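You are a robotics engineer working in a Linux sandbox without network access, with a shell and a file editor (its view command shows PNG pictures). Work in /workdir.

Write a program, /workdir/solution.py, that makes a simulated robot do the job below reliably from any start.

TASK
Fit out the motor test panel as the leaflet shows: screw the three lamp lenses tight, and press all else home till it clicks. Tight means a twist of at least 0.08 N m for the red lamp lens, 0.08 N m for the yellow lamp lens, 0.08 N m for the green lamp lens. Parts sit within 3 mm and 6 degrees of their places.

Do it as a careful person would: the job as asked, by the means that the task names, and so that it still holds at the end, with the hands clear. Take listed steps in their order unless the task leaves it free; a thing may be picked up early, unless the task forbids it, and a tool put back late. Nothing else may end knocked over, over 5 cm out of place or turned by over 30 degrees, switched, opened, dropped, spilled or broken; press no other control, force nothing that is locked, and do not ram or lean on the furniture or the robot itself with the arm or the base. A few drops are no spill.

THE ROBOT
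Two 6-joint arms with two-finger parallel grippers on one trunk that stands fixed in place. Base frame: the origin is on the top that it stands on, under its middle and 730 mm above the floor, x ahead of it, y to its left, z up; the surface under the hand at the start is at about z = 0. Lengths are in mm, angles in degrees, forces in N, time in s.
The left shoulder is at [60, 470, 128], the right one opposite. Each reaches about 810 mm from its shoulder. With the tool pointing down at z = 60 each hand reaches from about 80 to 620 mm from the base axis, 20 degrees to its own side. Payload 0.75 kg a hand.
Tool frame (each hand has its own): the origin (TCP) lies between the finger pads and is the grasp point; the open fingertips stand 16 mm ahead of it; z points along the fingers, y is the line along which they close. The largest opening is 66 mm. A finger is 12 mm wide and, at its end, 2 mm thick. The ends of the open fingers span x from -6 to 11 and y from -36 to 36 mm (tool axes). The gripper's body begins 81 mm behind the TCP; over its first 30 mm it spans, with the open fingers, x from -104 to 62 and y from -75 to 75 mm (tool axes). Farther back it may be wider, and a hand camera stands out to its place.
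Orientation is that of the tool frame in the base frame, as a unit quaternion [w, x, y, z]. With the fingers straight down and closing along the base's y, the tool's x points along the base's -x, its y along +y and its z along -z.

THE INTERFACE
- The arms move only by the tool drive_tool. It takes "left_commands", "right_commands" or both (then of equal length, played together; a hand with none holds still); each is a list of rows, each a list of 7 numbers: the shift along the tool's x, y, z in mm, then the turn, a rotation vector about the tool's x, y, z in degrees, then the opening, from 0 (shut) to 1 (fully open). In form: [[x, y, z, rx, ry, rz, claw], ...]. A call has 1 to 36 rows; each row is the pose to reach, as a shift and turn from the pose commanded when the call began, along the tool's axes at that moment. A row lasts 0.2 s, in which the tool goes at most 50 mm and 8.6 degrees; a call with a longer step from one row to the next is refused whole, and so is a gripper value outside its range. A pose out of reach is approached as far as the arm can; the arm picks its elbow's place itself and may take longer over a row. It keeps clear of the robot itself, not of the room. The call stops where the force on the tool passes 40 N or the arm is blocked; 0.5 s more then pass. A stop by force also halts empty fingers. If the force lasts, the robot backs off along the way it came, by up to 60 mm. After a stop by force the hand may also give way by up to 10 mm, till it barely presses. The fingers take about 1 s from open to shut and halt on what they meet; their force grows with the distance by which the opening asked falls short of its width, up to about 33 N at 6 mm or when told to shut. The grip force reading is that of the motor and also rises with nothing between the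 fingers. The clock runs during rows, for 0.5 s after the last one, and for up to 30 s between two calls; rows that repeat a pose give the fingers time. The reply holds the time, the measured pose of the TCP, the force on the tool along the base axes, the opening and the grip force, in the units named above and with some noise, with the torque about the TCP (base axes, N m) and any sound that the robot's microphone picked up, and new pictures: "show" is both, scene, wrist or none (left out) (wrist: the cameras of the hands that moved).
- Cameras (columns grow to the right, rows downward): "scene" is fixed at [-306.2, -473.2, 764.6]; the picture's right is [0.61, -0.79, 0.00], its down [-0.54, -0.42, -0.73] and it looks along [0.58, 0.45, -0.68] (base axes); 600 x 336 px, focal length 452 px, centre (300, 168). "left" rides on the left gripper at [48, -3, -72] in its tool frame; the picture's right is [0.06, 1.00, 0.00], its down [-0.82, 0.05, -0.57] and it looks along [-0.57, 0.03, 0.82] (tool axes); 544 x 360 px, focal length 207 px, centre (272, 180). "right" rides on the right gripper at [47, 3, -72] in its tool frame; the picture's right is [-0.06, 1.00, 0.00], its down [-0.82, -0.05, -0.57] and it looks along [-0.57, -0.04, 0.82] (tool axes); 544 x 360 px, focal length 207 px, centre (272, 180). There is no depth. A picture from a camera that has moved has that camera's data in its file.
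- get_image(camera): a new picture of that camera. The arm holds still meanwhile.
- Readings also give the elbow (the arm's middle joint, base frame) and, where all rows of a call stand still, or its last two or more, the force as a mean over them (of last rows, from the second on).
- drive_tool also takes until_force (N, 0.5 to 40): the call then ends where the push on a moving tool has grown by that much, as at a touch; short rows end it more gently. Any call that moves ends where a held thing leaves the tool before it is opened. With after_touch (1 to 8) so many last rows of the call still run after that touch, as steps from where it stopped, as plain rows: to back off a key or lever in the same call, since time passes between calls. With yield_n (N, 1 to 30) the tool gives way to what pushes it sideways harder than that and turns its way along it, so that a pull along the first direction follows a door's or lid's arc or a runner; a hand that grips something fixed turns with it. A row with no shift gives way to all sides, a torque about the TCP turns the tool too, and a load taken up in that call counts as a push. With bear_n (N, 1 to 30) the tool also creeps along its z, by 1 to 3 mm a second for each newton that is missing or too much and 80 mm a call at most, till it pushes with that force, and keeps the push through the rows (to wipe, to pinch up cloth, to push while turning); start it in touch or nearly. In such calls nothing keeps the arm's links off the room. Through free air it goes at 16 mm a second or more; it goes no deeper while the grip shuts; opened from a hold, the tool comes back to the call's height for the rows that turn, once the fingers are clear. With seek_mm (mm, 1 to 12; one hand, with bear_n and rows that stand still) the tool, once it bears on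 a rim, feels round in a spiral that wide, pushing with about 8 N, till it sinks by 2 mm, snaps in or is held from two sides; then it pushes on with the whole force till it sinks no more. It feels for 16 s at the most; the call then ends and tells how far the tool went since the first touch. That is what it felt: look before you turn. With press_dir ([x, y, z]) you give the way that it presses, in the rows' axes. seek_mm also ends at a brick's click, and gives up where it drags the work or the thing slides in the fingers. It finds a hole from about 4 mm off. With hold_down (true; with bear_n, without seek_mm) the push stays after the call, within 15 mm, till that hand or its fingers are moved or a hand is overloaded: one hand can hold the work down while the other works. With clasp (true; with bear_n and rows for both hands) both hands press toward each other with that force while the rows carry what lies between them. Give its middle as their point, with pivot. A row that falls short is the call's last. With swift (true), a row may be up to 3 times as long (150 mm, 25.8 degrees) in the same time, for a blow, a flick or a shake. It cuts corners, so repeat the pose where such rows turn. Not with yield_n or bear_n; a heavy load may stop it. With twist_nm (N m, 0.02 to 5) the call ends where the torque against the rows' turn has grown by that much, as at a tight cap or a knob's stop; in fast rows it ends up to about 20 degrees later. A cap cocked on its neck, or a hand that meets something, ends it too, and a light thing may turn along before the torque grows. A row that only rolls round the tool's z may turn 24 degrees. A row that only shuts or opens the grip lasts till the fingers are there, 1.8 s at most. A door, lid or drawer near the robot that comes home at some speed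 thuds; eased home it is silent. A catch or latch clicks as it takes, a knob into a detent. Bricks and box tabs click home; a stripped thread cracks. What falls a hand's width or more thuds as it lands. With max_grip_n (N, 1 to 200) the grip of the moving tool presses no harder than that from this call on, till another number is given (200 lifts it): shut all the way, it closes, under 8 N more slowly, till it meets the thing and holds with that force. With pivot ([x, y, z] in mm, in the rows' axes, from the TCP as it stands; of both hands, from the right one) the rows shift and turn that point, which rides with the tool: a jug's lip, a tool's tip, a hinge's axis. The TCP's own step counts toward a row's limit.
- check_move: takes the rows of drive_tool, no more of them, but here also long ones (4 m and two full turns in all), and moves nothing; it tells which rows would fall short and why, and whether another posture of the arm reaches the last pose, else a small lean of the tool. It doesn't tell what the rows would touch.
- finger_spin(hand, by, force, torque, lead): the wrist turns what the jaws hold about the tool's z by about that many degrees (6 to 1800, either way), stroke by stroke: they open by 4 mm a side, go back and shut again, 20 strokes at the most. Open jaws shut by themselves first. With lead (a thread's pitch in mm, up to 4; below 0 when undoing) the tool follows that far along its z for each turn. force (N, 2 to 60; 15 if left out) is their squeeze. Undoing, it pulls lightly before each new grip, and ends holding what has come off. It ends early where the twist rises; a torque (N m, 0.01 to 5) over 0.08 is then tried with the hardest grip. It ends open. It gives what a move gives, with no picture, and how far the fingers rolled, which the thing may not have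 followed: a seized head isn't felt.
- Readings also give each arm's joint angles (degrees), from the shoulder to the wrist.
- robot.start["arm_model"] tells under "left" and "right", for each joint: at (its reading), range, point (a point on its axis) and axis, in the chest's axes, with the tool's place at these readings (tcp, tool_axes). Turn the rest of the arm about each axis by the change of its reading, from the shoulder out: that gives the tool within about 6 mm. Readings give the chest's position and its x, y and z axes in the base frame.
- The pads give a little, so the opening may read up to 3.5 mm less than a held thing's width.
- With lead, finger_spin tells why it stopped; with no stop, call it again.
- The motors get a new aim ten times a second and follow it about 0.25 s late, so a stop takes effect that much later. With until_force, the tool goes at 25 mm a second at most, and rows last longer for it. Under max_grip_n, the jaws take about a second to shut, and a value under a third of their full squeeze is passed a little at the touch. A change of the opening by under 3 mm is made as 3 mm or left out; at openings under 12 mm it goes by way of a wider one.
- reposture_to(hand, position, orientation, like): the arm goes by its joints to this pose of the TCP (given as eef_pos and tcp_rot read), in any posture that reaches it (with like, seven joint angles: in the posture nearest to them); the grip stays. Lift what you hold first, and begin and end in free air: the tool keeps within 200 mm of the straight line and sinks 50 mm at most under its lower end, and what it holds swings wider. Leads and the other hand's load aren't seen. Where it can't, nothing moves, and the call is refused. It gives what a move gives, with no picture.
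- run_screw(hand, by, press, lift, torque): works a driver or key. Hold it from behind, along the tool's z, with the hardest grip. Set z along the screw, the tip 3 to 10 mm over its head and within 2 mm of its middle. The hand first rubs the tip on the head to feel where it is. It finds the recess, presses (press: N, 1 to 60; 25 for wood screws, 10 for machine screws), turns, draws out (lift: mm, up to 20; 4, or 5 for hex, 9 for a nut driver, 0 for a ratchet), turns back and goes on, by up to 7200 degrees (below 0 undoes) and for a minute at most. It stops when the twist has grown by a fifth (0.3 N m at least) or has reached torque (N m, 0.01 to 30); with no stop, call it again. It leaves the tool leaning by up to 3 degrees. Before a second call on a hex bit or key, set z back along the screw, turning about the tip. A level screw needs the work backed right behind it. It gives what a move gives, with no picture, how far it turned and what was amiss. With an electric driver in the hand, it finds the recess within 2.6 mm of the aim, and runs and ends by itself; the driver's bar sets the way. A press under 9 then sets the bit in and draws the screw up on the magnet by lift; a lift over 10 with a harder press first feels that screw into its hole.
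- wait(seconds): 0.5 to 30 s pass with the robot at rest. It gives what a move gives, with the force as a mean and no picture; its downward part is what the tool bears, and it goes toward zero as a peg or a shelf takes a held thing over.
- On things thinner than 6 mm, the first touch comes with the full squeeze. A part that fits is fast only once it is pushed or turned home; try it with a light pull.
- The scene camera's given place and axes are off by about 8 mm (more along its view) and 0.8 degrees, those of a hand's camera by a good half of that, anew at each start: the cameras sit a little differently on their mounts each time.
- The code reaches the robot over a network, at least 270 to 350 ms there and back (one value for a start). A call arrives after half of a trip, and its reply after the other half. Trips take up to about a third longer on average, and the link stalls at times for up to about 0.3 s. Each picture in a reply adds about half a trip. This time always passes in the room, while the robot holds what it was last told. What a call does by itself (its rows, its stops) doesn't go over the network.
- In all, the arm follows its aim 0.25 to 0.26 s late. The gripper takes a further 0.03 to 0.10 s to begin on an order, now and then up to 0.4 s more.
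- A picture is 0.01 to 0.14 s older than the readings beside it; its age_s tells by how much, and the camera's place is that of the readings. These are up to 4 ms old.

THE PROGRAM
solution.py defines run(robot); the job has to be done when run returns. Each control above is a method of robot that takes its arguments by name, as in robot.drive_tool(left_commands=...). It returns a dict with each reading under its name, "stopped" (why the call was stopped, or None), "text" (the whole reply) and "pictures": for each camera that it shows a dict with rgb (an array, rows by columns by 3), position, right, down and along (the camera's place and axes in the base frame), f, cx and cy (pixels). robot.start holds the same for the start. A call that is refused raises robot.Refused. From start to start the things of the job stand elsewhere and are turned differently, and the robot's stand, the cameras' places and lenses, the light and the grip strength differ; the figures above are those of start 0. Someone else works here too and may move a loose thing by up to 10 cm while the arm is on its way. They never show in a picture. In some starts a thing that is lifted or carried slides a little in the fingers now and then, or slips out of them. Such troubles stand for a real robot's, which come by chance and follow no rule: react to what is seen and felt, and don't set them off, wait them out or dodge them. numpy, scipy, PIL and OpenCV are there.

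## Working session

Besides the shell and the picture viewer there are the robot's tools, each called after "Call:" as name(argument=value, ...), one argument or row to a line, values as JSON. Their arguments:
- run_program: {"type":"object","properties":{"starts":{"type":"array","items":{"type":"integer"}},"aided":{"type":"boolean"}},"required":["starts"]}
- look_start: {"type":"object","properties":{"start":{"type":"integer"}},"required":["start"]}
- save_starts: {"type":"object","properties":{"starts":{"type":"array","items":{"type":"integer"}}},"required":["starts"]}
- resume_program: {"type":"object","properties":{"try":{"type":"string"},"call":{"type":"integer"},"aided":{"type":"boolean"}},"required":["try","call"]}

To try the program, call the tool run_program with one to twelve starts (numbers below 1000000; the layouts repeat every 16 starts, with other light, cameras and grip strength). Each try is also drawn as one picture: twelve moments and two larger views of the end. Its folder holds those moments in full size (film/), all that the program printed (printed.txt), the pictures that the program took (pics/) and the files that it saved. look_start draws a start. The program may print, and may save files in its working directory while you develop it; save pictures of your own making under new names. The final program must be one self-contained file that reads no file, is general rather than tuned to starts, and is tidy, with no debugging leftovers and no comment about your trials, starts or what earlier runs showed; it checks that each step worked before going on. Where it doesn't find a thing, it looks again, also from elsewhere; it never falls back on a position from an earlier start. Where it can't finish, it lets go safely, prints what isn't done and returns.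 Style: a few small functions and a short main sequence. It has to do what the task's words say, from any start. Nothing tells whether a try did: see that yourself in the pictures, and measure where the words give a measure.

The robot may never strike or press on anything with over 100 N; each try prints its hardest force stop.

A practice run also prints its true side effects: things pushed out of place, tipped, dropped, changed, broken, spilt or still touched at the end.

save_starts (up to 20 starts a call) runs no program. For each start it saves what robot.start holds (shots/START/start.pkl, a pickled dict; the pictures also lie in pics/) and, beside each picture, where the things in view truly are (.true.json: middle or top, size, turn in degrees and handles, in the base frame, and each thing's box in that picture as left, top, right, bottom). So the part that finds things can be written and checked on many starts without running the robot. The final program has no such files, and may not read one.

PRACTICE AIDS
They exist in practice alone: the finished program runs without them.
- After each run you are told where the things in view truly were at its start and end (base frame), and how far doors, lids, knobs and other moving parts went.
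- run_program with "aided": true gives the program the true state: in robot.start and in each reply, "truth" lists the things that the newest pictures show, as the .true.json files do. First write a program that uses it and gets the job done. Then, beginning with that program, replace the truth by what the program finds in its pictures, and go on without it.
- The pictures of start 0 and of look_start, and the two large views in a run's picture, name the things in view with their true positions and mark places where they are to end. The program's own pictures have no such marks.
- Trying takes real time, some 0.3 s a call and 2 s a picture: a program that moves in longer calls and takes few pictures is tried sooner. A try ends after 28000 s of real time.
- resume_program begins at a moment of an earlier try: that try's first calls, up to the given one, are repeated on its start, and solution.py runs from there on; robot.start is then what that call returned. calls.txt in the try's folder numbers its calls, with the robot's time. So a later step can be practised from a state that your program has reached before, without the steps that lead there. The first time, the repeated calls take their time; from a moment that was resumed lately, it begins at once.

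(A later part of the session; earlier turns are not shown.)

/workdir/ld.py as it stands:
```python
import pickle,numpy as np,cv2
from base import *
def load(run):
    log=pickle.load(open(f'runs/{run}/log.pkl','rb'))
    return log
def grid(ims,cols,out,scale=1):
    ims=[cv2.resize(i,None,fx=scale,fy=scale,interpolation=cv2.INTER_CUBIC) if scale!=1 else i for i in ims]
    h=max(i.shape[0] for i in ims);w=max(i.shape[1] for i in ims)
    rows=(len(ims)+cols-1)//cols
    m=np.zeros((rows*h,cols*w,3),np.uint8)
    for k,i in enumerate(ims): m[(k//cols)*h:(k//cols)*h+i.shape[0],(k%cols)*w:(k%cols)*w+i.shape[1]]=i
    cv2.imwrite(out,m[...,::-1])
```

```bash
cd /workdir && ls -la . src old && cat dev.py && wc -l src/*.py
```

```text
.:
total 812
drwxr-xr-x 11 agent agent   4096 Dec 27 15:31 .
drwxr-xr-x 22 root  root    4096 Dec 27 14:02 ..
drwx------  3 agent agent   4096 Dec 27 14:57 .config
-rw-r--r--  1 agent agent  32662 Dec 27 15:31 _all.py
-rw-r--r--  1 agent agent   1960 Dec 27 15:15 base.py
drwxr-xr-x  2 agent agent   4096 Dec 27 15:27 cache
-rw-r--r--  1 agent agent 308219 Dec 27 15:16 calfits.pkl
-rw-r--r--  1 agent agent 276290 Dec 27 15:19 calfits2.pkl
-rw-r--r--  1 agent agent   1485 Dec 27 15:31 dev.py
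-rw-r--r--  1 agent agent    553 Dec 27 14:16 ld.py
-rw-r--r--  1 agent agent    614 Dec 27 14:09 mont.py
-rw-r--r--  1 agent agent   4117 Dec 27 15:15 mounts.pkl
drwxr-xr-x  3 agent agent   4096 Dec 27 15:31 old
-rw-r--r--  1 agent agent   2895 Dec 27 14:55 panelP.pkl
-rw-r--r--  1 agent agent    866 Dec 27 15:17 panelP2.pkl
-rw-r--r--  1 agent agent  68105 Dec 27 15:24 partfits.pkl
drwxr-xr-x  2 agent agent   4096 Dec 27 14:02 pics
drwxr-xr-x 20 agent agent   4096 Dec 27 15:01 runs
drwxr-xr-x 18 agent agent   4096 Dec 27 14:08 shots
-rw-r--r--  1 agent agent   7928 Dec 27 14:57 solution.py
drwxr-xr-x  2 agent agent   4096 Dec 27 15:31 src
drwxr-xr-x  3 agent agent   4096 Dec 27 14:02 start0
-rw-r--r--  1 agent agent   1101 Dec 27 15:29 t1.py
-rw-r--r--  1 agent agent    525 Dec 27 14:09 tab.py
-rw-r--r--  1 agent agent  34023 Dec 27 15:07 top.txt
drwxr-xr-x  2 agent agent   4096 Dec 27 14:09 v

old:
total 96
drwxr-xr-x  3 agent agent 4096 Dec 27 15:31 .
drwxr-xr-x 11 agent agent 4096 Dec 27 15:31 ..
-rw-r--r--  1 agent agent 3164 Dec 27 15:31 dev.py
-rw-r--r--  1 agent agent 1448 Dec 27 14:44 g0.py
-rw-r--r--  1 agent agent 1712 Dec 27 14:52 g1.py
-rw-r--r--  1 agent agent 2638 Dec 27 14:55 g2.py
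-rw-r--r--  1 agent agent 1353 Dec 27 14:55 g3.py
-rw-r--r--  1 agent agent 1875 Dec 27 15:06 g4.py
-rw-r--r--  1 agent agent 1451 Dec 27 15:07 g5.py
-rw-r--r--  1 agent agent 3171 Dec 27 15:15 h1.py
-rw-r--r--  1 agent agent 2263 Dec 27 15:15 h2.py
-rw-r--r--  1 agent agent 2021 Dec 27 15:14 h3.py
-rw-r--r--  1 agent agent  456 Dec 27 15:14 h4.py
-rw-r--r--  1 agent agent 1258 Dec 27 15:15 h5.py
-rw-r--r--  1 agent agent 1437 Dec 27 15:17 h6.py
-rw-r--r--  1 agent agent  746 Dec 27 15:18 h7.py
-rw-r--r--  1 agent agent 2912 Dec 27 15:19 h8.py
-rw-r--r--  1 agent agent 2179 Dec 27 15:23 m1.py
-rw-r--r--  1 agent agent 2648 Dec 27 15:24 m2.py
-rw-r--r--  1 agent agent  754 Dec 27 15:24 m3.py
-rw-r--r--  1 agent agent 1985 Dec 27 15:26 m4.py
drwxr-xr-x  2 agent agent 4096 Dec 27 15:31 src1
-rw-r--r--  1 agent agent 1535 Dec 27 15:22 t2.py
-rw-r--r--  1 agent agent 3580 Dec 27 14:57 x_cal.py

src:
total 52
drwxr-xr-x  2 agent agent 4096 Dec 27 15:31 .
drwxr-xr-x 11 agent agent 4096 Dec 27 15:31 ..
-rw-r--r--  1 agent agent 1783 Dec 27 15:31 a_geom.py
-rw-r--r--  1 agent agent 2745 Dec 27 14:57 b_kin.py
-rw-r--r--  1 agent agent 3507 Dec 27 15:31 c_shape.py
-rw-r--r--  1 agent agent 8642 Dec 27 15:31 d_parts.py
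-rw-r--r--  1 agent agent 8667 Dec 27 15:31 e_fit.py
-rw-r--r--  1 agent agent 7318 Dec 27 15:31 f_hand.py
"""development helpers: loads the src parts into one namespace"""
import glob,pickle,os,sys,time,json
_src=''.join(open(f).read() for f in sorted(glob.glob('/workdir/src/[a-w]_*.py')))
open('/workdir/_all.py','w').write(_src)
exec(compile(_src,'/workdir/_all.py','exec'),globals())
from ld import grid,load
np.set_printoptions(suppress=True,precision=2,linewidth=200)
def rgb8(v,gamma=1.): return np.clip(255*(np.clip(v.rgb*v.balance,0,255)/255)**gamma,0,255).astype(np.uint8)
def dots(im,v,things,M,others=(),spacing=1.5):
    for t in things:
        s=outline(t.shape,t.T,v,[o for o in others if o is not t],spacing=spacing)
        if not len(s): continue
        u,_=v.pixels(apply(t.T,s[:,:3]));g,su=find_edges(t.shape,s,u,v,2)
        for p,a,b in zip(u@M[:,:2].T+M[:,2],g,su): cv2.circle(im,tuple(np.round(p).astype(int)),1,(0,255,255) if abs(a)<.8 and b>.3 else (255,0,255),-1)
    return im
def draw(v,things,scale=2,gamma=.9,others=()):
    M=np.array([[scale,0,(scale-1)/2],[0,scale,(scale-1)/2]],float)
    return dots(cv2.warpAffine(rgb8(v,gamma),M,(int(544*scale),int(360*scale)),flags=cv2.INTER_CUBIC),v,things,M,others,5/scale)
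def crop(v,things,c=None,w=45,size=260,others=(),gamma=.9):
    c=things[0].middle if c is None else c
    uv,z=v.pixels(c[None]);r=v.f*w/z[0];sc=size/(2*r)
    M=np.array([[sc,0,size/2-sc*uv[0,0]],[0,sc,size/2-sc*uv[0,1]]])
    return dots(cv2.warpAffine(rgb8(v,gamma),M,(size,size),flags=cv2.INTER_CUBIC),v,things,M,others,max(1.5,5/sc))
   75 src/a_geom.py
   61 src/b_kin.py
   73 src/c_shape.py
  144 src/d_parts.py
  161 src/e_fit.py
  136 src/f_hand.py
  650 total
```

```bash
cd /workdir && cat src/a_geom.py src/b_kin.py src/c_shape.py
```

```text
"""Fit out the motor test panel: find each part, stand it up if need be, and push or screw it home."""
import functools
import itertools

import cv2
import numpy as np
from scipy.optimize import least_squares
from scipy.spatial import ConvexHull
from scipy.spatial.transform import Rotation

cv2.setNumThreads(1)

# ---------------------------------------------------------------- poses (4 x 4 matrices; mm and degrees)
X, Y, Z = np.eye(3)
DOWN = np.diag([-1.0, 1.0, -1.0])


def rot(vector):
    return cv2.Rodrigues(np.radians(np.asarray(vector, float)))[0]


def rotvec(R):
    return np.degrees(Rotation.from_matrix(R[:3, :3]).as_rotvec())


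def pose(R=np.eye(3), p=(0, 0, 0)):
    T = np.eye(4)
    T[:3, :3], T[:3, 3] = R, p
    return T


def inv(T):
    return pose(T[:3, :3].T, -T[:3, :3].T @ T[:3, 3])


def apply(T, points):
    return np.asarray(points, float) @ T[:3, :3].T + T[:3, 3]


def shifted(T, by):
    return pose(T[:3, :3], T[:3, 3] + by)


def step(x):
    """The pose made of the shift x[:3] and the rotation vector x[3:]."""
    return pose(rot(x[3:]), x[:3])


def unstep(T):
    return np.r_[T[:3, 3], rotvec(T)]


def squared(T):
    """The same pose, with the rounding errors taken out of its axes."""
    u, _, v = np.linalg.svd(T[:3, :3])
    return pose(u @ v, T[:3, 3])


def between(A, B, share):
    return pose(A[:3, :3] @ rot(share * rotvec(inv(A) @ B)), A[:3, 3] + share * (B[:3, 3] - A[:3, 3]))


def unit(v):
    return v / (np.linalg.norm(v, axis=-1, keepdims=True) + 1e-12)


def angle(a, b):
    return np.degrees(np.arccos(np.clip(unit(a) @ unit(b), -1, 1)))


def pointing_down(p, yaw=0, lean=0):
    """A tool pose at p; a positive lean raises the camera's side of the hand."""
    return pose(rot(yaw * Z) @ DOWN @ rot(lean * Y), p)


# ---------------------------------------------------------------- the arms' joints
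SIDE = {'left': 1, 'right': -1}
UPPER_ARM, FOREARM, HAND_LENGTH, ELBOW_BEND = 305.85, 300.0, 199.75, 11.23
JOINT_LOW, JOINT_HIGH = np.array([-150, -60, 14, -120, 14, -168]), np.array([150, 64, 168, 120, 121, 168])


def shoulder(side):
    return np.array([60.0, 470.0 * side, 128.0])


def turns(degrees, i, j):
    """Rotation matrices, one for each angle, that turn axis i toward axis j."""
    a = np.radians(degrees)
    R = np.zeros(np.shape(a) + (3, 3)) + np.eye(3)
    R[..., i, i] = R[..., j, j] = np.cos(a)
    R[..., j, i], R[..., i, j] = np.sin(a), -np.sin(a)
    return R


def links(side, q):
    """Elbow, wrist and tool pose for joint angles q (one set or many)."""
    waist = turns(-side * q[..., 0], 0, 1)
    elbow = shoulder(side) + UPPER_ARM * (waist @ turns(q[..., 1] + ELBOW_BEND, 2, 0))[..., 2]
    forearm = waist @ turns(q[..., 1] + q[..., 2], 2, 0)
    wrist = elbow + FOREARM * forearm[..., 2]
    T = np.zeros(q.shape[:-1] + (4, 4)) + np.eye(4)
    T[..., :3, :3] = forearm @ turns(-side * q[..., 3], 0, 1) @ turns(q[..., 4], 2, 0) @ turns(-side * q[..., 5], 0, 1)
    T[..., :3, 3] = wrist + HAND_LENGTH * T[..., :3, 2]
    return elbow, wrist, T


def forward(side, q):
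    return links(side, q)[2]


def inverse(side, T):
    """Joint angles for tool poses (one or many); out of reach the arm comes out stretched."""
    w = T[..., :3, 3] - HAND_LENGTH * T[..., :3, 2] - shoulder(side)
    out = np.hypot(w[..., 0], w[..., 1])
    far = np.clip(np.hypot(out, w[..., 2]), 20, UPPER_ARM + FOREARM - 0.01)
    waist = np.degrees(np.arctan2(w[..., 1], w[..., 0]))
    bend = np.degrees(np.arccos((far ** 2 - UPPER_ARM ** 2 - FOREARM ** 2) / (2 * UPPER_ARM * FOREARM)))
    upper = np.degrees(np.arctan2(out, w[..., 2]) - np.arccos((far ** 2 + UPPER_ARM ** 2 - FOREARM ** 2) / (2 * UPPER_ARM * far)))
    W = turns(-upper - bend, 2, 0) @ turns(-waist, 0, 1) @ T[..., :3, :3]
    roll, pitch, spin = np.degrees([np.arctan2(W[..., 1, 2], W[..., 0, 2]), np.arccos(np.clip(W[..., 2, 2], -1, 1)),
                                    np.arctan2(W[..., 2, 1], -W[..., 2, 0])])
    return np.stack([-side * waist, upper - ELBOW_BEND, bend + ELBOW_BEND, -side * roll, pitch, -side * spin], -1)


def joint_room(q):
    """Degrees left to the nearest joint limit."""
    return np.minimum(q - JOINT_LOW, JOINT_HIGH - q).min(-1)


def jacobian(side, q):
    """Shift and turn of the tool, in base axes, for a degree of each joint."""
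    T, moved = forward(side, q), forward(side, q + 0.01 * np.eye(6))
    spin = moved[:, :3, :3] @ T[:3, :3].T
    return np.c_[moved[:, :3, 3] - T[:3, 3], np.degrees(spin[:, [2, 0, 1], [1, 2, 0]])].T / 0.01


# ---------------------------------------------------------------- shapes, made of convex pieces
def box(low, high, round_by=0.0):
    """The corner points of a box; with round_by, of one whose edges are rounded."""
    low, high = np.array(low, float), np.array(high, float)
    signs = np.array(list(itertools.product((-1, 1), repeat=3)))
    ways = unit(np.array([w for w in itertools.product((0, 1), repeat=3) if any(w)], float)) if round_by else np.zeros((1, 3))
    corners = (low + high) / 2 + signs * ((high - low) / 2 - round_by)
    return (corners[:, None] + round_by * signs[:, None] * ways).reshape(-1, 3)


def lathe(profile, at=(0, 0), sides=32):
    """Points of a body turned about z; profile lists (radius, z)."""
    a = np.arange(sides) * 2 * np.pi / sides
    return np.vstack([np.c_[at[0] + r * np.cos(a), at[1] + r * np.sin(a), np.full(sides, z)] for r, z in profile])


def block(middle, half, heights, round_by=0.1):
    """Points of a rectangle with rounded corners at each of the heights."""
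    ring = lathe([(1, 0)], sides=12)[:, :2] @ rot(15 * Z)[:2, :2] / np.cos(np.radians(15))
    ring = round_by * ring + middle + np.sign(ring) * (np.array(half) - round_by)
    return np.vstack([np.c_[ring, np.full(12, z)] for z in heights])


class Piece:
    """A convex body, or a flat mark that shows toward `facing`. Its outline is looked for if it has a tint."""

    def __init__(self, points, tint=None, facing=None):
        self.points, self.tint, self.facing = np.asarray(points, float), tint, facing
        self.middle = (self.points.min(0) + self.points.max(0)) / 2
        self.radius = np.linalg.norm(self.points - self.middle, axis=1).max()
        if facing is None:
            planes = ConvexHull(self.points).equations
            self.planes = planes[np.unique(planes.round(3), axis=0, return_index=True)[1]]

    def blocks(self, eye, points, grow):
        """Which points this piece, grown by so much, hides from the eye."""
        a = self.planes[:, :3] @ eye + self.planes[:, 3] - grow
        b = points @ self.planes[:, :3].T + self.planes[:, 3] - grow
        t = a / np.where(a == b, 1e-9, a - b)
        return np.where(a > 0, np.where(b < 0, t, 2), 0).max(1) < np.where((a <= 0) & (b > 0), t, 1).min(1)


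class Shape(list):
    """The pieces of one rigid thing."""

    def __init__(self, *pieces):
        super().__init__(pieces)
        self.solids = [k for k, piece in enumerate(self) if piece.facing is None]
        self.corners = np.vstack([self[k].points for k in self.solids])
        self.middle = (self.corners.min(0) + self.corners.max(0)) / 2
        self.tints = np.array([piece.tint or '' for piece in self])
        self.balls = np.array([[*self[k].middle, self[k].radius] for k in self.solids])

    def blocks(self, eye, points, grow, owners=-1):
        """Which points are hidden from the eye by a piece that is not their own."""
        rays, to = unit(points - eye), self.balls[:, :3] - eye
        near = (to ** 2).sum(1)[:, None] - (to @ rays.T) ** 2 < (self.balls[:, 3:] + 2 * abs(grow)) ** 2
        hidden = np.zeros(len(points), bool)
        for i in np.flatnonzero(near.any(1)):
            asked = near[i] & ~hidden & (owners != self.solids[i])
            hidden[asked] = self[self.solids[i]].blocks(eye, points[asked], grow)
        return hidden


class Thing:
    def __init__(self, shape, T):
        self.shape, self.T = shape, T

    @property
    def middle(self):
        return apply(self.T, self.shape.middle)
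```

```bash
cd /workdir && cat src/d_parts.py src/e_fit.py
```

```text
# ---------------------------------------------------------------- the things of the job
def pins(places):
    return [Piece(lathe([(2, 0), (2, -8), (1, -9)], at, 8), 'brass') for at in places]


def holes(places, z):
    return [Piece(lathe([(2.15, z)], at, 12), 'dark', Z) for at in places]


# Panel and boards have their axes as seen from the robot: x away from it, y to the left, z up from the table.
PANEL_TOP, SOCKET_TOP, FUSE_BASE_TOP, LAMP_DISC_TOP = 33.1, 43.4, 38.6, 36.9
LINK_PLACES = [(0, -35), (0, -70), (0, -105)]
RELAY_PLACES = [(72, -35), (72, -100)]
FUSE_PLACES = [(0, 38), (0, 74), (0, 110)]
LAMP_PLACES = [(-72, 75), (-72, 0), (-72, -75)]
RING_PLACES = [(72, 105), (72, 45)]
LINK_PINS, RELAY_PINS = np.array([(-9.5, 0), (9.5, 0)]), np.array([(9, 0), (-7, 9), (-7, -9)])
BOARD_TOP, NEST_TOP = 9.0, 20.0
NESTS, LINK_HOLDERS = [(60, -75), (-10, -75)], [(60, 85), (60, 45), (60, 5)]


def panel_shape():
    pieces = [Piece(box((-105.1, -140.1, 2.8), (105.1, 140.1, PANEL_TOP), 3.6), 'grey'),
              Piece(block(FUSE_PLACES[1], (28.9, 50.9), [PANEL_TOP, FUSE_BASE_TOP], 1), 'dark')]
    for at in LINK_PLACES:
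        pieces += [Piece(block(at, (20, 11), [PANEL_TOP, SOCKET_TOP - 0.1], 2)),
                   Piece(block(at, (20, 11), [SOCKET_TOP - 0.1], 2), 'light', Z), *holes(LINK_PINS + at, SOCKET_TOP)]
    for at in RELAY_PLACES:
        pieces += [Piece(block(at, (19.9, 19.9), [PANEL_TOP, SOCKET_TOP], 2), 'dark'), *holes(RELAY_PINS + at, SOCKET_TOP + 0.1)]
    for _, y in FUSE_PLACES:
        pieces += [Piece(block((x, y), (3.7, 9.9), [FUSE_BASE_TOP, 49.6])) for x in (-20, 20)]
    for at in LAMP_PLACES:
        pieces += [Piece(lathe([(15, LAMP_DISC_TOP)], at), 'light', Z), Piece(lathe([(15, PANEL_TOP), (15, LAMP_DISC_TOP - 0.1)], at, 16)),
                   Piece(lathe([(9.3, LAMP_DISC_TOP), (9.3, 42.7)], at, 16), 'brass'), Piece(lathe([(4, 42.7), (4, 51)], at, 8))]
    for at, r in zip(RING_PLACES, (21.35, 18.3)):
        pieces += [Piece(lathe([(r, 41.8)], at), 'light', Z), Piece(lathe([(r, PANEL_TOP), (r, 41.7)], at, 16))]
    return Shape(*pieces)


def board_shape(*fittings):
    return Shape(Piece(block((0, 0), (110, 115), [0, BOARD_TOP]), 'tan'), Piece(block((-98, 0), (9, 55), [BOARD_TOP + 0.1]), 'grey', Z), *fittings)


def capacitor_shape(r, height, band, band_tint, tint, top_tint):
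    return Shape(Piece(lathe([(r + 0.1, z) for z in band]), band_tint), Piece(lathe([(r - 1.6, height + 0.2)]), top_tint, Z),
                 Piece(lathe([(r - 0.5, 0), (r, 0.7), (r, height - 0.7), (r - 0.5, height)]), tint))


def relay_shape(tint, *extras):
    return Shape(Piece(box((-16.9, -16.9, 5), (16.9, 16.9, 44), 1.8), tint), Piece(box((-16.8, -16.8, 0), (16.8, 16.8, 6.1), 0.8), 'dark'),
                 Piece(block((-11, 0), (4, 12.7), [44.5]), 'white', Z), Piece(box((-17.1, -14.1, 25.3), (-17, 14.1, 34.7)), 'grey', -X),
                 *pins(RELAY_PINS), *extras)


def lens_shape(tint):
    profile = [(13.35, 0), (13.35, 14), (12.95, 17), (11.65, 20), (8.2, 23), (3.5, 24.6), (1, 25)]
    return Shape(Piece(lathe(profile, sides=24), tint), Piece(lathe([(9.6, -0.1)], sides=24), 'dark', -Z))


@functools.lru_cache(None)
def finger_shape(gap):
    """Both fingers in the tool's axes: the blade, whose outline is known well, and the bulge behind it."""
    blade = [(-1.4, -0.1, 16), (8.5, -0.1, 16), (-1.4, 1.75, 16), (8.5, 1.75, 16), (18.5, 23.9, -34), (18.5, 5.3, -34),
             (-32.85, 8.8, -70), (-32.85, 28.8, -70), (18.5, 23.9, -70)]
    bulge = [(x, y, z) for x, z, far in [(-20, -32, 24), (18, -32, 24), (27, -40, 33), (28, -60, 36), (20, -85, 36), (-20, -85, 36)]
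             for y in (12, far)]
    return Shape(*[Piece((np.array(points) + gap / 2 * Y) * (1, side, 1), tint)
                   for side in (1, -1) for points, tint in ((blade, 'dark'), (bulge, None))])


PANEL = panel_shape()
FUSE_BOARD = board_shape(*[Piece(block((x, y), (4.5, 11), [BOARD_TOP, 23])) for x in (-25, -65) for y in (5, -40, -85)])
RELAY_BOARD = board_shape(*[Piece(block(at, (21, 21), [BOARD_TOP, NEST_TOP])) for at in NESTS],
                          *[Piece(block(at, (20, 11), [BOARD_TOP, NEST_TOP])) for at in LINK_HOLDERS],
                          *holes([pin + at for at in LINK_HOLDERS for pin in LINK_PINS], NEST_TOP + 0.1))
LEAFLET = Shape(Piece([(x, y, z) for x, z in ((-96, 0), (50, 265), (96, 0)) for y in (-210, 210)], 'white'))
TRUNK = Shape(Piece(lathe([(60, 0), (60, 400)])),
              *[Piece(lathe([(r, 0), (r, top)], (60, y))) for y in (-470, 470) for r, top in ((116, 20), (80, 200))])

UPRIGHT, LYING, FLAT, OVERTURNED = np.eye(3), rot(90 * Y), rot(90 * X), rot(180 * X)
ROUND, HALF_TURN, KEYED = range(0, 360, 15), (0, 180), (0,)
LEANS = [0, 20, -20, 35, -35, 40, -40, 45, -45, 50, -50, 55, -55, 70, -70, 90, -90]


def grips(closing, width, heights, leans, depths, cost=0.0):
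    """Ways to hold a part, as (tool pose in its axes, width, cost). The pads close along the given level direction on
    the point at such a height, which lies so far behind the fingertips; with lean 0 they come from the part's top."""
    found = []
    for (i, height), lean, depth, roll in itertools.product(enumerate(heights), leans, depths, (0, 180)):
        R = rot((closing - 90) * Z) @ DOWN @ rot(lean * Y) @ rot(roll * Z)
        pad = (3.5 * min(1, 6 / depth), 0, 16 - depth)
        found.append((pose(R, height * Z - R @ pad), width, cost + 0.1 * i + 0.6 * (1 - depth / max(depths)) ** 2))
    return found


class Kind:
    """A sort of part. Its first piece has the tint by which it is spotted; z runs up through it as it is fitted."""

    def __init__(self, name, shape, spins, attitudes, rests, holds, seats, stands=()):
        self.name, self.shape, self.attitudes, self.rests = name, shape, attitudes, rests
        self.spins = np.array([pose(rot(spin * Z)) for spin in spins])
        self.round = len(spins) > 2
        self.grips, self.widths, self.grip_costs = map(np.array, zip(*holds))
        self.seats, self.stands = seats, [pose(p=(*at, NEST_TOP)) for at in stands]


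def seats_at(places, z, R=UPRIGHT):
    return [pose(R, (*at, z)) for at in places]


def capacitor(name, shape, place):
    width, _, height = np.ptp(shape.corners, axis=0)
    return Kind(name, shape, ROUND, [LYING, UPRIGHT, OVERTURNED], [UPRIGHT],
                grips(90, width, (0.6 * height, 0.45 * height, 0.75 * height), LEANS + [180, 135, -135], (14, 10, 6)), seats_at([place], PANEL_TOP))


def relay(name, shape, place):
    sides = [LYING @ rot(turn * Z) for turn in (0, 90, 180, 270)]
    holds = [grip for closing in (0, 90) for grip in grips(closing, 34, (25, 18, 33), LEANS, (14, 8))]
    return Kind(name, shape, KEYED, sides + [UPRIGHT], sides, holds, seats_at([place], SOCKET_TOP), NESTS)


def lens(tint, place):
    return Kind(tint + ' lamp lens', lens_shape(tint), ROUND, [UPRIGHT, LYING, OVERTURNED], [UPRIGHT, LYING],
                grips(90, 27, (9, 12), LEANS + [180, 135, -135, 130, -130, 140, -140], (7, 4)), seats_at([place], LAMP_DISC_TOP))


BLACK_CAPACITOR = capacitor('black capacitor', capacitor_shape(17.8, 59.6, (26.7, 45.1), 'yellow', 'dark', 'light'), RING_PLACES[0])
WHITE_CAPACITOR = capacitor('white capacitor', capacitor_shape(15, 51.7, (23.6, 38.1), 'blue', 'white', None), RING_PLACES[1])
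RELAY = relay('orange relay', relay_shape('orange'), RELAY_PLACES[0])
TIMER = relay('blue timer', relay_shape('blue', Piece(lathe([(7.2, 44), (7.2, 47.9)], (5, 0), 16), 'dark')), RELAY_PLACES[1])
FUSE = Kind('fuse', Shape(*[Piece(lathe([(6.7, -z), (6.7, z)], sides=16), tint) for z, tint in ((3.5, 'red'), (16, 'white'), (25.3, 'grey'))]),
            ROUND, [LYING], [LYING], grips(90, 13.5, (0, 6, -6), (90, -90, 70, -70, 110, -110), (5.5, 4)),
            seats_at(FUSE_PLACES, FUSE_BASE_TOP + 8.5, LYING))
COVER = Kind('fuse cover', Shape(Piece(box((-6.5, -20, 27), (6.5, 20, 43.2), 2), 'dark'), Piece(box((-32.2, -54.1, 0), (32.2, 54.1, 28)), 'grey')),
             HALF_TURN, [UPRIGHT], [UPRIGHT], grips(0, 13, (37,), (0, 20, -20), (6,)), seats_at(FUSE_PLACES[1:2], PANEL_TOP))
LINK = Kind('link plug', Shape(Piece(box((-15.7, -6.5, 0), (15.7, 6.5, 19.3), 1.2), 'red'), *pins(LINK_PINS)), HALF_TURN,
            [FLAT, UPRIGHT, LYING, OVERTURNED], [FLAT],
            grips(0, 31.5, (10, 13), LEANS + [180, 135, -135], (7, 4.5, 3)) + grips(90, 13, (10,), LEANS, (7, 4.5), 0.3),
            seats_at(LINK_PLACES, SOCKET_TOP), LINK_HOLDERS)
LENSES = [lens(tint, place) for tint, place in zip(('red', 'yellow', 'green'), LAMP_PLACES)]
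LEAFLET_ORDER = [BLACK_CAPACITOR, WHITE_CAPACITOR, RELAY, TIMER, FUSE, COVER, LINK, *LENSES]


# ---------------------------------------------------------------- fitting shapes to the edges in pictures
TINTS = {
    'red': (0.04, 0.30, lambda r, g, b: r - g - np.maximum(g - b, 0)),
    'orange': (0.07, 0.18, lambda r, g, b: np.minimum(r - g, g - b)),
    'yellow': (0.06, 0.18, lambda r, g, b: np.minimum(r, g) - b - 0.6 * np.maximum(r - g, 0)),
    'green': (0.04, 0.18, lambda r, g, b: g - np.maximum(r, b)),
    'blue': (0.0, 0.12, lambda r, g, b: b - np.maximum(r, g)),
    'brass': (0.06, 0.26, lambda r, g, b: (r + g) / 2 - b),
    'tan': (-0.02, 0.10, lambda r, g, b: r - b)}


def tint_level(tint, rgb):
    """A number that is higher inside a piece of this tint than around it."""
    r, g, b = rgb[..., 0], rgb[..., 1], rgb[..., 2]
    total = r + g + b + 24
    if tint in TINTS:
        low, high, chroma = TINTS[tint]
        return np.clip((chroma(r, g, b) / total - low) / (high - low), 0, 1)
    if tint in ('dark', 'light'):
        return np.log(total / 300) * (0.8 if tint == 'light' else -0.8)
    least = np.minimum(np.minimum(r, g), b)
    colour = (np.maximum(np.maximum(r, g), b) - least) / total
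    return 1 - 7 * colour if tint == 'grey' else np.log((least + 8) / 100) - 3 * colour


class View:
    """A picture, the camera's pose, and the things of the hand that stand in the way."""

    def __init__(self, picture, T, in_hand=(), balance=1.0):
        self.picture, self.T, self.in_hand, self.levels = picture, T, list(in_hand), {}
        self.rgb, self.balance = np.asarray(picture['rgb'], np.float32), np.float32(balance)
        self.f, self.centre = picture['f'], np.array([picture['cx'], picture['cy']]) - 0.5

    def project(self, points):
        """Pixels and depths of points that are given in the camera's axes."""
        return points[..., :2] / np.maximum(points[..., 2:], 1) * self.f + self.centre, points[..., 2]

    def pixels(self, points):
        return self.project(apply(inv(self.T), points))

    def holds(self, uv, margin=0):
        return ((uv > margin) & (uv < np.array(self.rgb.shape[1::-1]) - 1 - margin)).all(-1)

    def colours(self, uv, tint=None):
        """The colours at a table of pixels, or the smoothed level of one tint."""
        if tint and tint not in self.levels:
            self.levels[tint] = cv2.GaussianBlur(tint_level(tint, self.rgb * self.balance), (0, 0), 1.0)
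        found = cv2.remap(self.levels[tint] if tint else self.rgb, uv.astype(np.float32), None, cv2.INTER_LINEAR, borderMode=cv2.BORDER_REPLICATE)
        return found if tint else found * self.balance

    def hidden(self, points, others=(), grow=1.5):
        """Which points are behind the hand or behind one of the other things."""
        out = np.zeros(len(points), bool)
        for thing in [*self.in_hand, *others]:
            back = inv(thing.T)
            out |= thing.shape.blocks(apply(back, self.T[:3, 3]), apply(back, points), grow)
        return out

    def shows(self, points, others=()):
        return self.holds(self.pixels(points)[0], 3) & ~self.hidden(points, others)


def outline(shape, T, view, others=(), spacing=3.0, grow=1.5):
    """Points on the visible outlines of a shape, their outward normals in the picture, and where they come from."""
    to_camera = inv(view.T) @ T
    eye = inv(to_camera)[:3, 3]
    found = []
    for k, piece in enumerate(shape):
        if piece.tint is None or (piece.facing is not None and unit(eye - piece.middle) @ piece.facing < 0.2):
            continue
        uv, depth = view.project(apply(to_camera, piece.points))
        front = np.flatnonzero(depth > 5)
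        if len(front) < 3:
            continue
        a = front[cv2.convexHull(uv[front].astype(np.float32), returnPoints=False)[:, 0]]
        b = np.roll(a, -1)
        along = uv[b] - uv[a]
        run = np.r_[0, np.cumsum(np.minimum(np.linalg.norm(along, axis=1), 300))]
        at = np.arange(0.5, int(np.clip(run[-1] / spacing, 8, 400))) * run[-1] / int(np.clip(run[-1] / spacing, 8, 400))
        i = np.minimum(np.searchsorted(run, at, 'right') - 1, len(a) - 1)
        w = (at - run[i]) / (run[i + 1] - run[i] + 1e-9)
        points = piece.points[a[i]] + w[:, None] * (piece.points[b[i]] - piece.points[a[i]])
        found.append(np.c_[points, unit(along[i]) @ [[0, -1], [1, 0]], np.full(len(i), k), a[i], b[i], w])
    found = np.vstack(found) if found else np.zeros((0, 9))
    found = found[view.holds(view.project(apply(to_camera, found[:, :3]))[0], 3)]
    found = found[~shape.blocks(eye, found[:, :3], -0.25, found[:, 5])]
    return found[~view.hidden(apply(T, found[:, :3]), others, grow)]


def find_edges(shape, samples, uv, view, reach):
    """For each outline point: how far out along its normal the picture's edge lies, and how clear that edge is."""
    t = np.arange(-reach - 2.5, reach + 2.6, 0.5)
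    rgb = view.colours(uv[:, None] + t[:, None] * samples[:, None, 3:5])
    tints = shape.tints[samples[:, 5].astype(int)]
    level = np.zeros(rgb.shape[:2])
    for tint in set(tints):
        level[tints == tint] = tint_level(tint, rgb[tints == tint])
    drop = (level[:, :-6] + level[:, 1:-5] - level[:, 5:-1] - level[:, 6:])[:, 2:-2] / 2
    best = np.argmax(np.sqrt(np.clip(drop, 0, 1)) * (1 - 0.5 * (t[5:-5] / (reach + 1)) ** 2), 1)
    rows = np.arange(len(uv))[:, None]
    near = rgb[rows, best[:, None] + np.arange(1, 10)]
    slope = np.einsum('nsc,nc->ns', near[:, :-1] - near[:, 1:], unit(near[:, 1] - near[:, -2]))
    slope = np.maximum(slope - 0.25 * slope.max(1, keepdims=True), 0) + 1e-6
    fine = slope @ np.arange(-1.75, 2, 0.5) / slope.sum(1)
    return t[5 + best] + fine, np.clip((drop[rows[:, 0], best] - 0.06) / 0.25, 0, 1)


class Fit:
    """A fitted pose; `match` is the share of its outline that lies on edges, `known` its information matrix."""

    def __init__(self, T, match=0.0, count=0, known=np.zeros((6, 6))):
        self.T, self.match, self.count, self.known = T, match, count, known
        self.score = (match - 0.4) * count


def fit(shape, T, views, spread, frame=None, reaches=(8, 5, 3, 2, 2), others=(), spacing=3.0, grow=1.5, expected=None):
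    """Move a shape onto the edges in the views. It may stray from the expected pose by about `spread` in `frame`."""
    expected = T if expected is None else expected
    frame = pose(p=expected[:3, 3]) if frame is None else frame
    prior = np.diag(1 / np.asarray(spread, float) ** 2)
    for reach in reaches:
        rows, gaps, clear = [], [], []
        for view in views:
            samples = outline(shape, T, view, others, spacing, grow)
            if not len(samples):
                continue
            world = apply(T, samples[:, :3])
            uv, depth = view.pixels(world)
            gap, sure = find_edges(shape, samples, uv, view, reach)
            normal = np.c_[samples[:, 3:5], -((uv - view.centre) * samples[:, 3:5]).sum(1) / view.f] * (view.f / depth)[:, None]
            normal = normal @ view.T[:3, :3].T @ frame[:3, :3]
            rows.append(np.c_[normal, np.radians(np.cross(apply(inv(frame), world), normal))])
            gaps.append(gap)
            clear.append(sure)
        if sum(map(len, gaps)) < 6:
            return Fit(T)
        J, gap, clear = np.vstack(rows), np.concatenate(gaps), np.concatenate(clear)
        strayed, x = unstep(inv(frame) @ T @ inv(expected) @ frame), np.zeros(6)
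        for width in reach * np.array([0.6, 0.4, 0.25, 0.25]):
            weight = clear / (1 + ((gap - J @ x) / width) ** 2) ** 2 / (0.35 * reach) ** 2
            known = J.T @ (J * weight[:, None])
            x = np.linalg.solve(known + prior, J.T @ (weight * gap) - prior @ strayed)
        T = squared(frame @ step(x) @ inv(frame) @ T)
    return Fit(T, np.mean(np.minimum(2 * clear, 1) * np.exp(-(gap - J @ x) ** 2 / 1.5)), len(gap), known)


def slide(shape, T, views, reach, others=(), spacing=3.0, steps=6):
    """The level shift of a shape that puts most of its outline on edges: the score and the shifted pose."""
    shifts = np.linspace(-reach, reach, 2 * steps + 1)
    shifts = np.array(list(itertools.product(shifts, shifts, [0])))
    score = np.zeros(len(shifts))
    for view in views:
        samples = outline(shape, T, view, others, spacing)
        uv = view.project(apply(inv(view.T) @ T, samples[:, :3])[:, None] + shifts @ view.T[:3, :3])[0]
        tints = shape.tints[samples[:, 5].astype(int)]
        for tint in set(tints):
            at, out = uv[tints == tint], 2 * samples[tints == tint, None, 3:5]
            score += (np.clip((view.colours(at - out, tint) - view.colours(at + out, tint)) / 0.3, -1, 1) - 0.25).sum(0)
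    return score.max(), shifted(T, shifts[score.argmax()])
```

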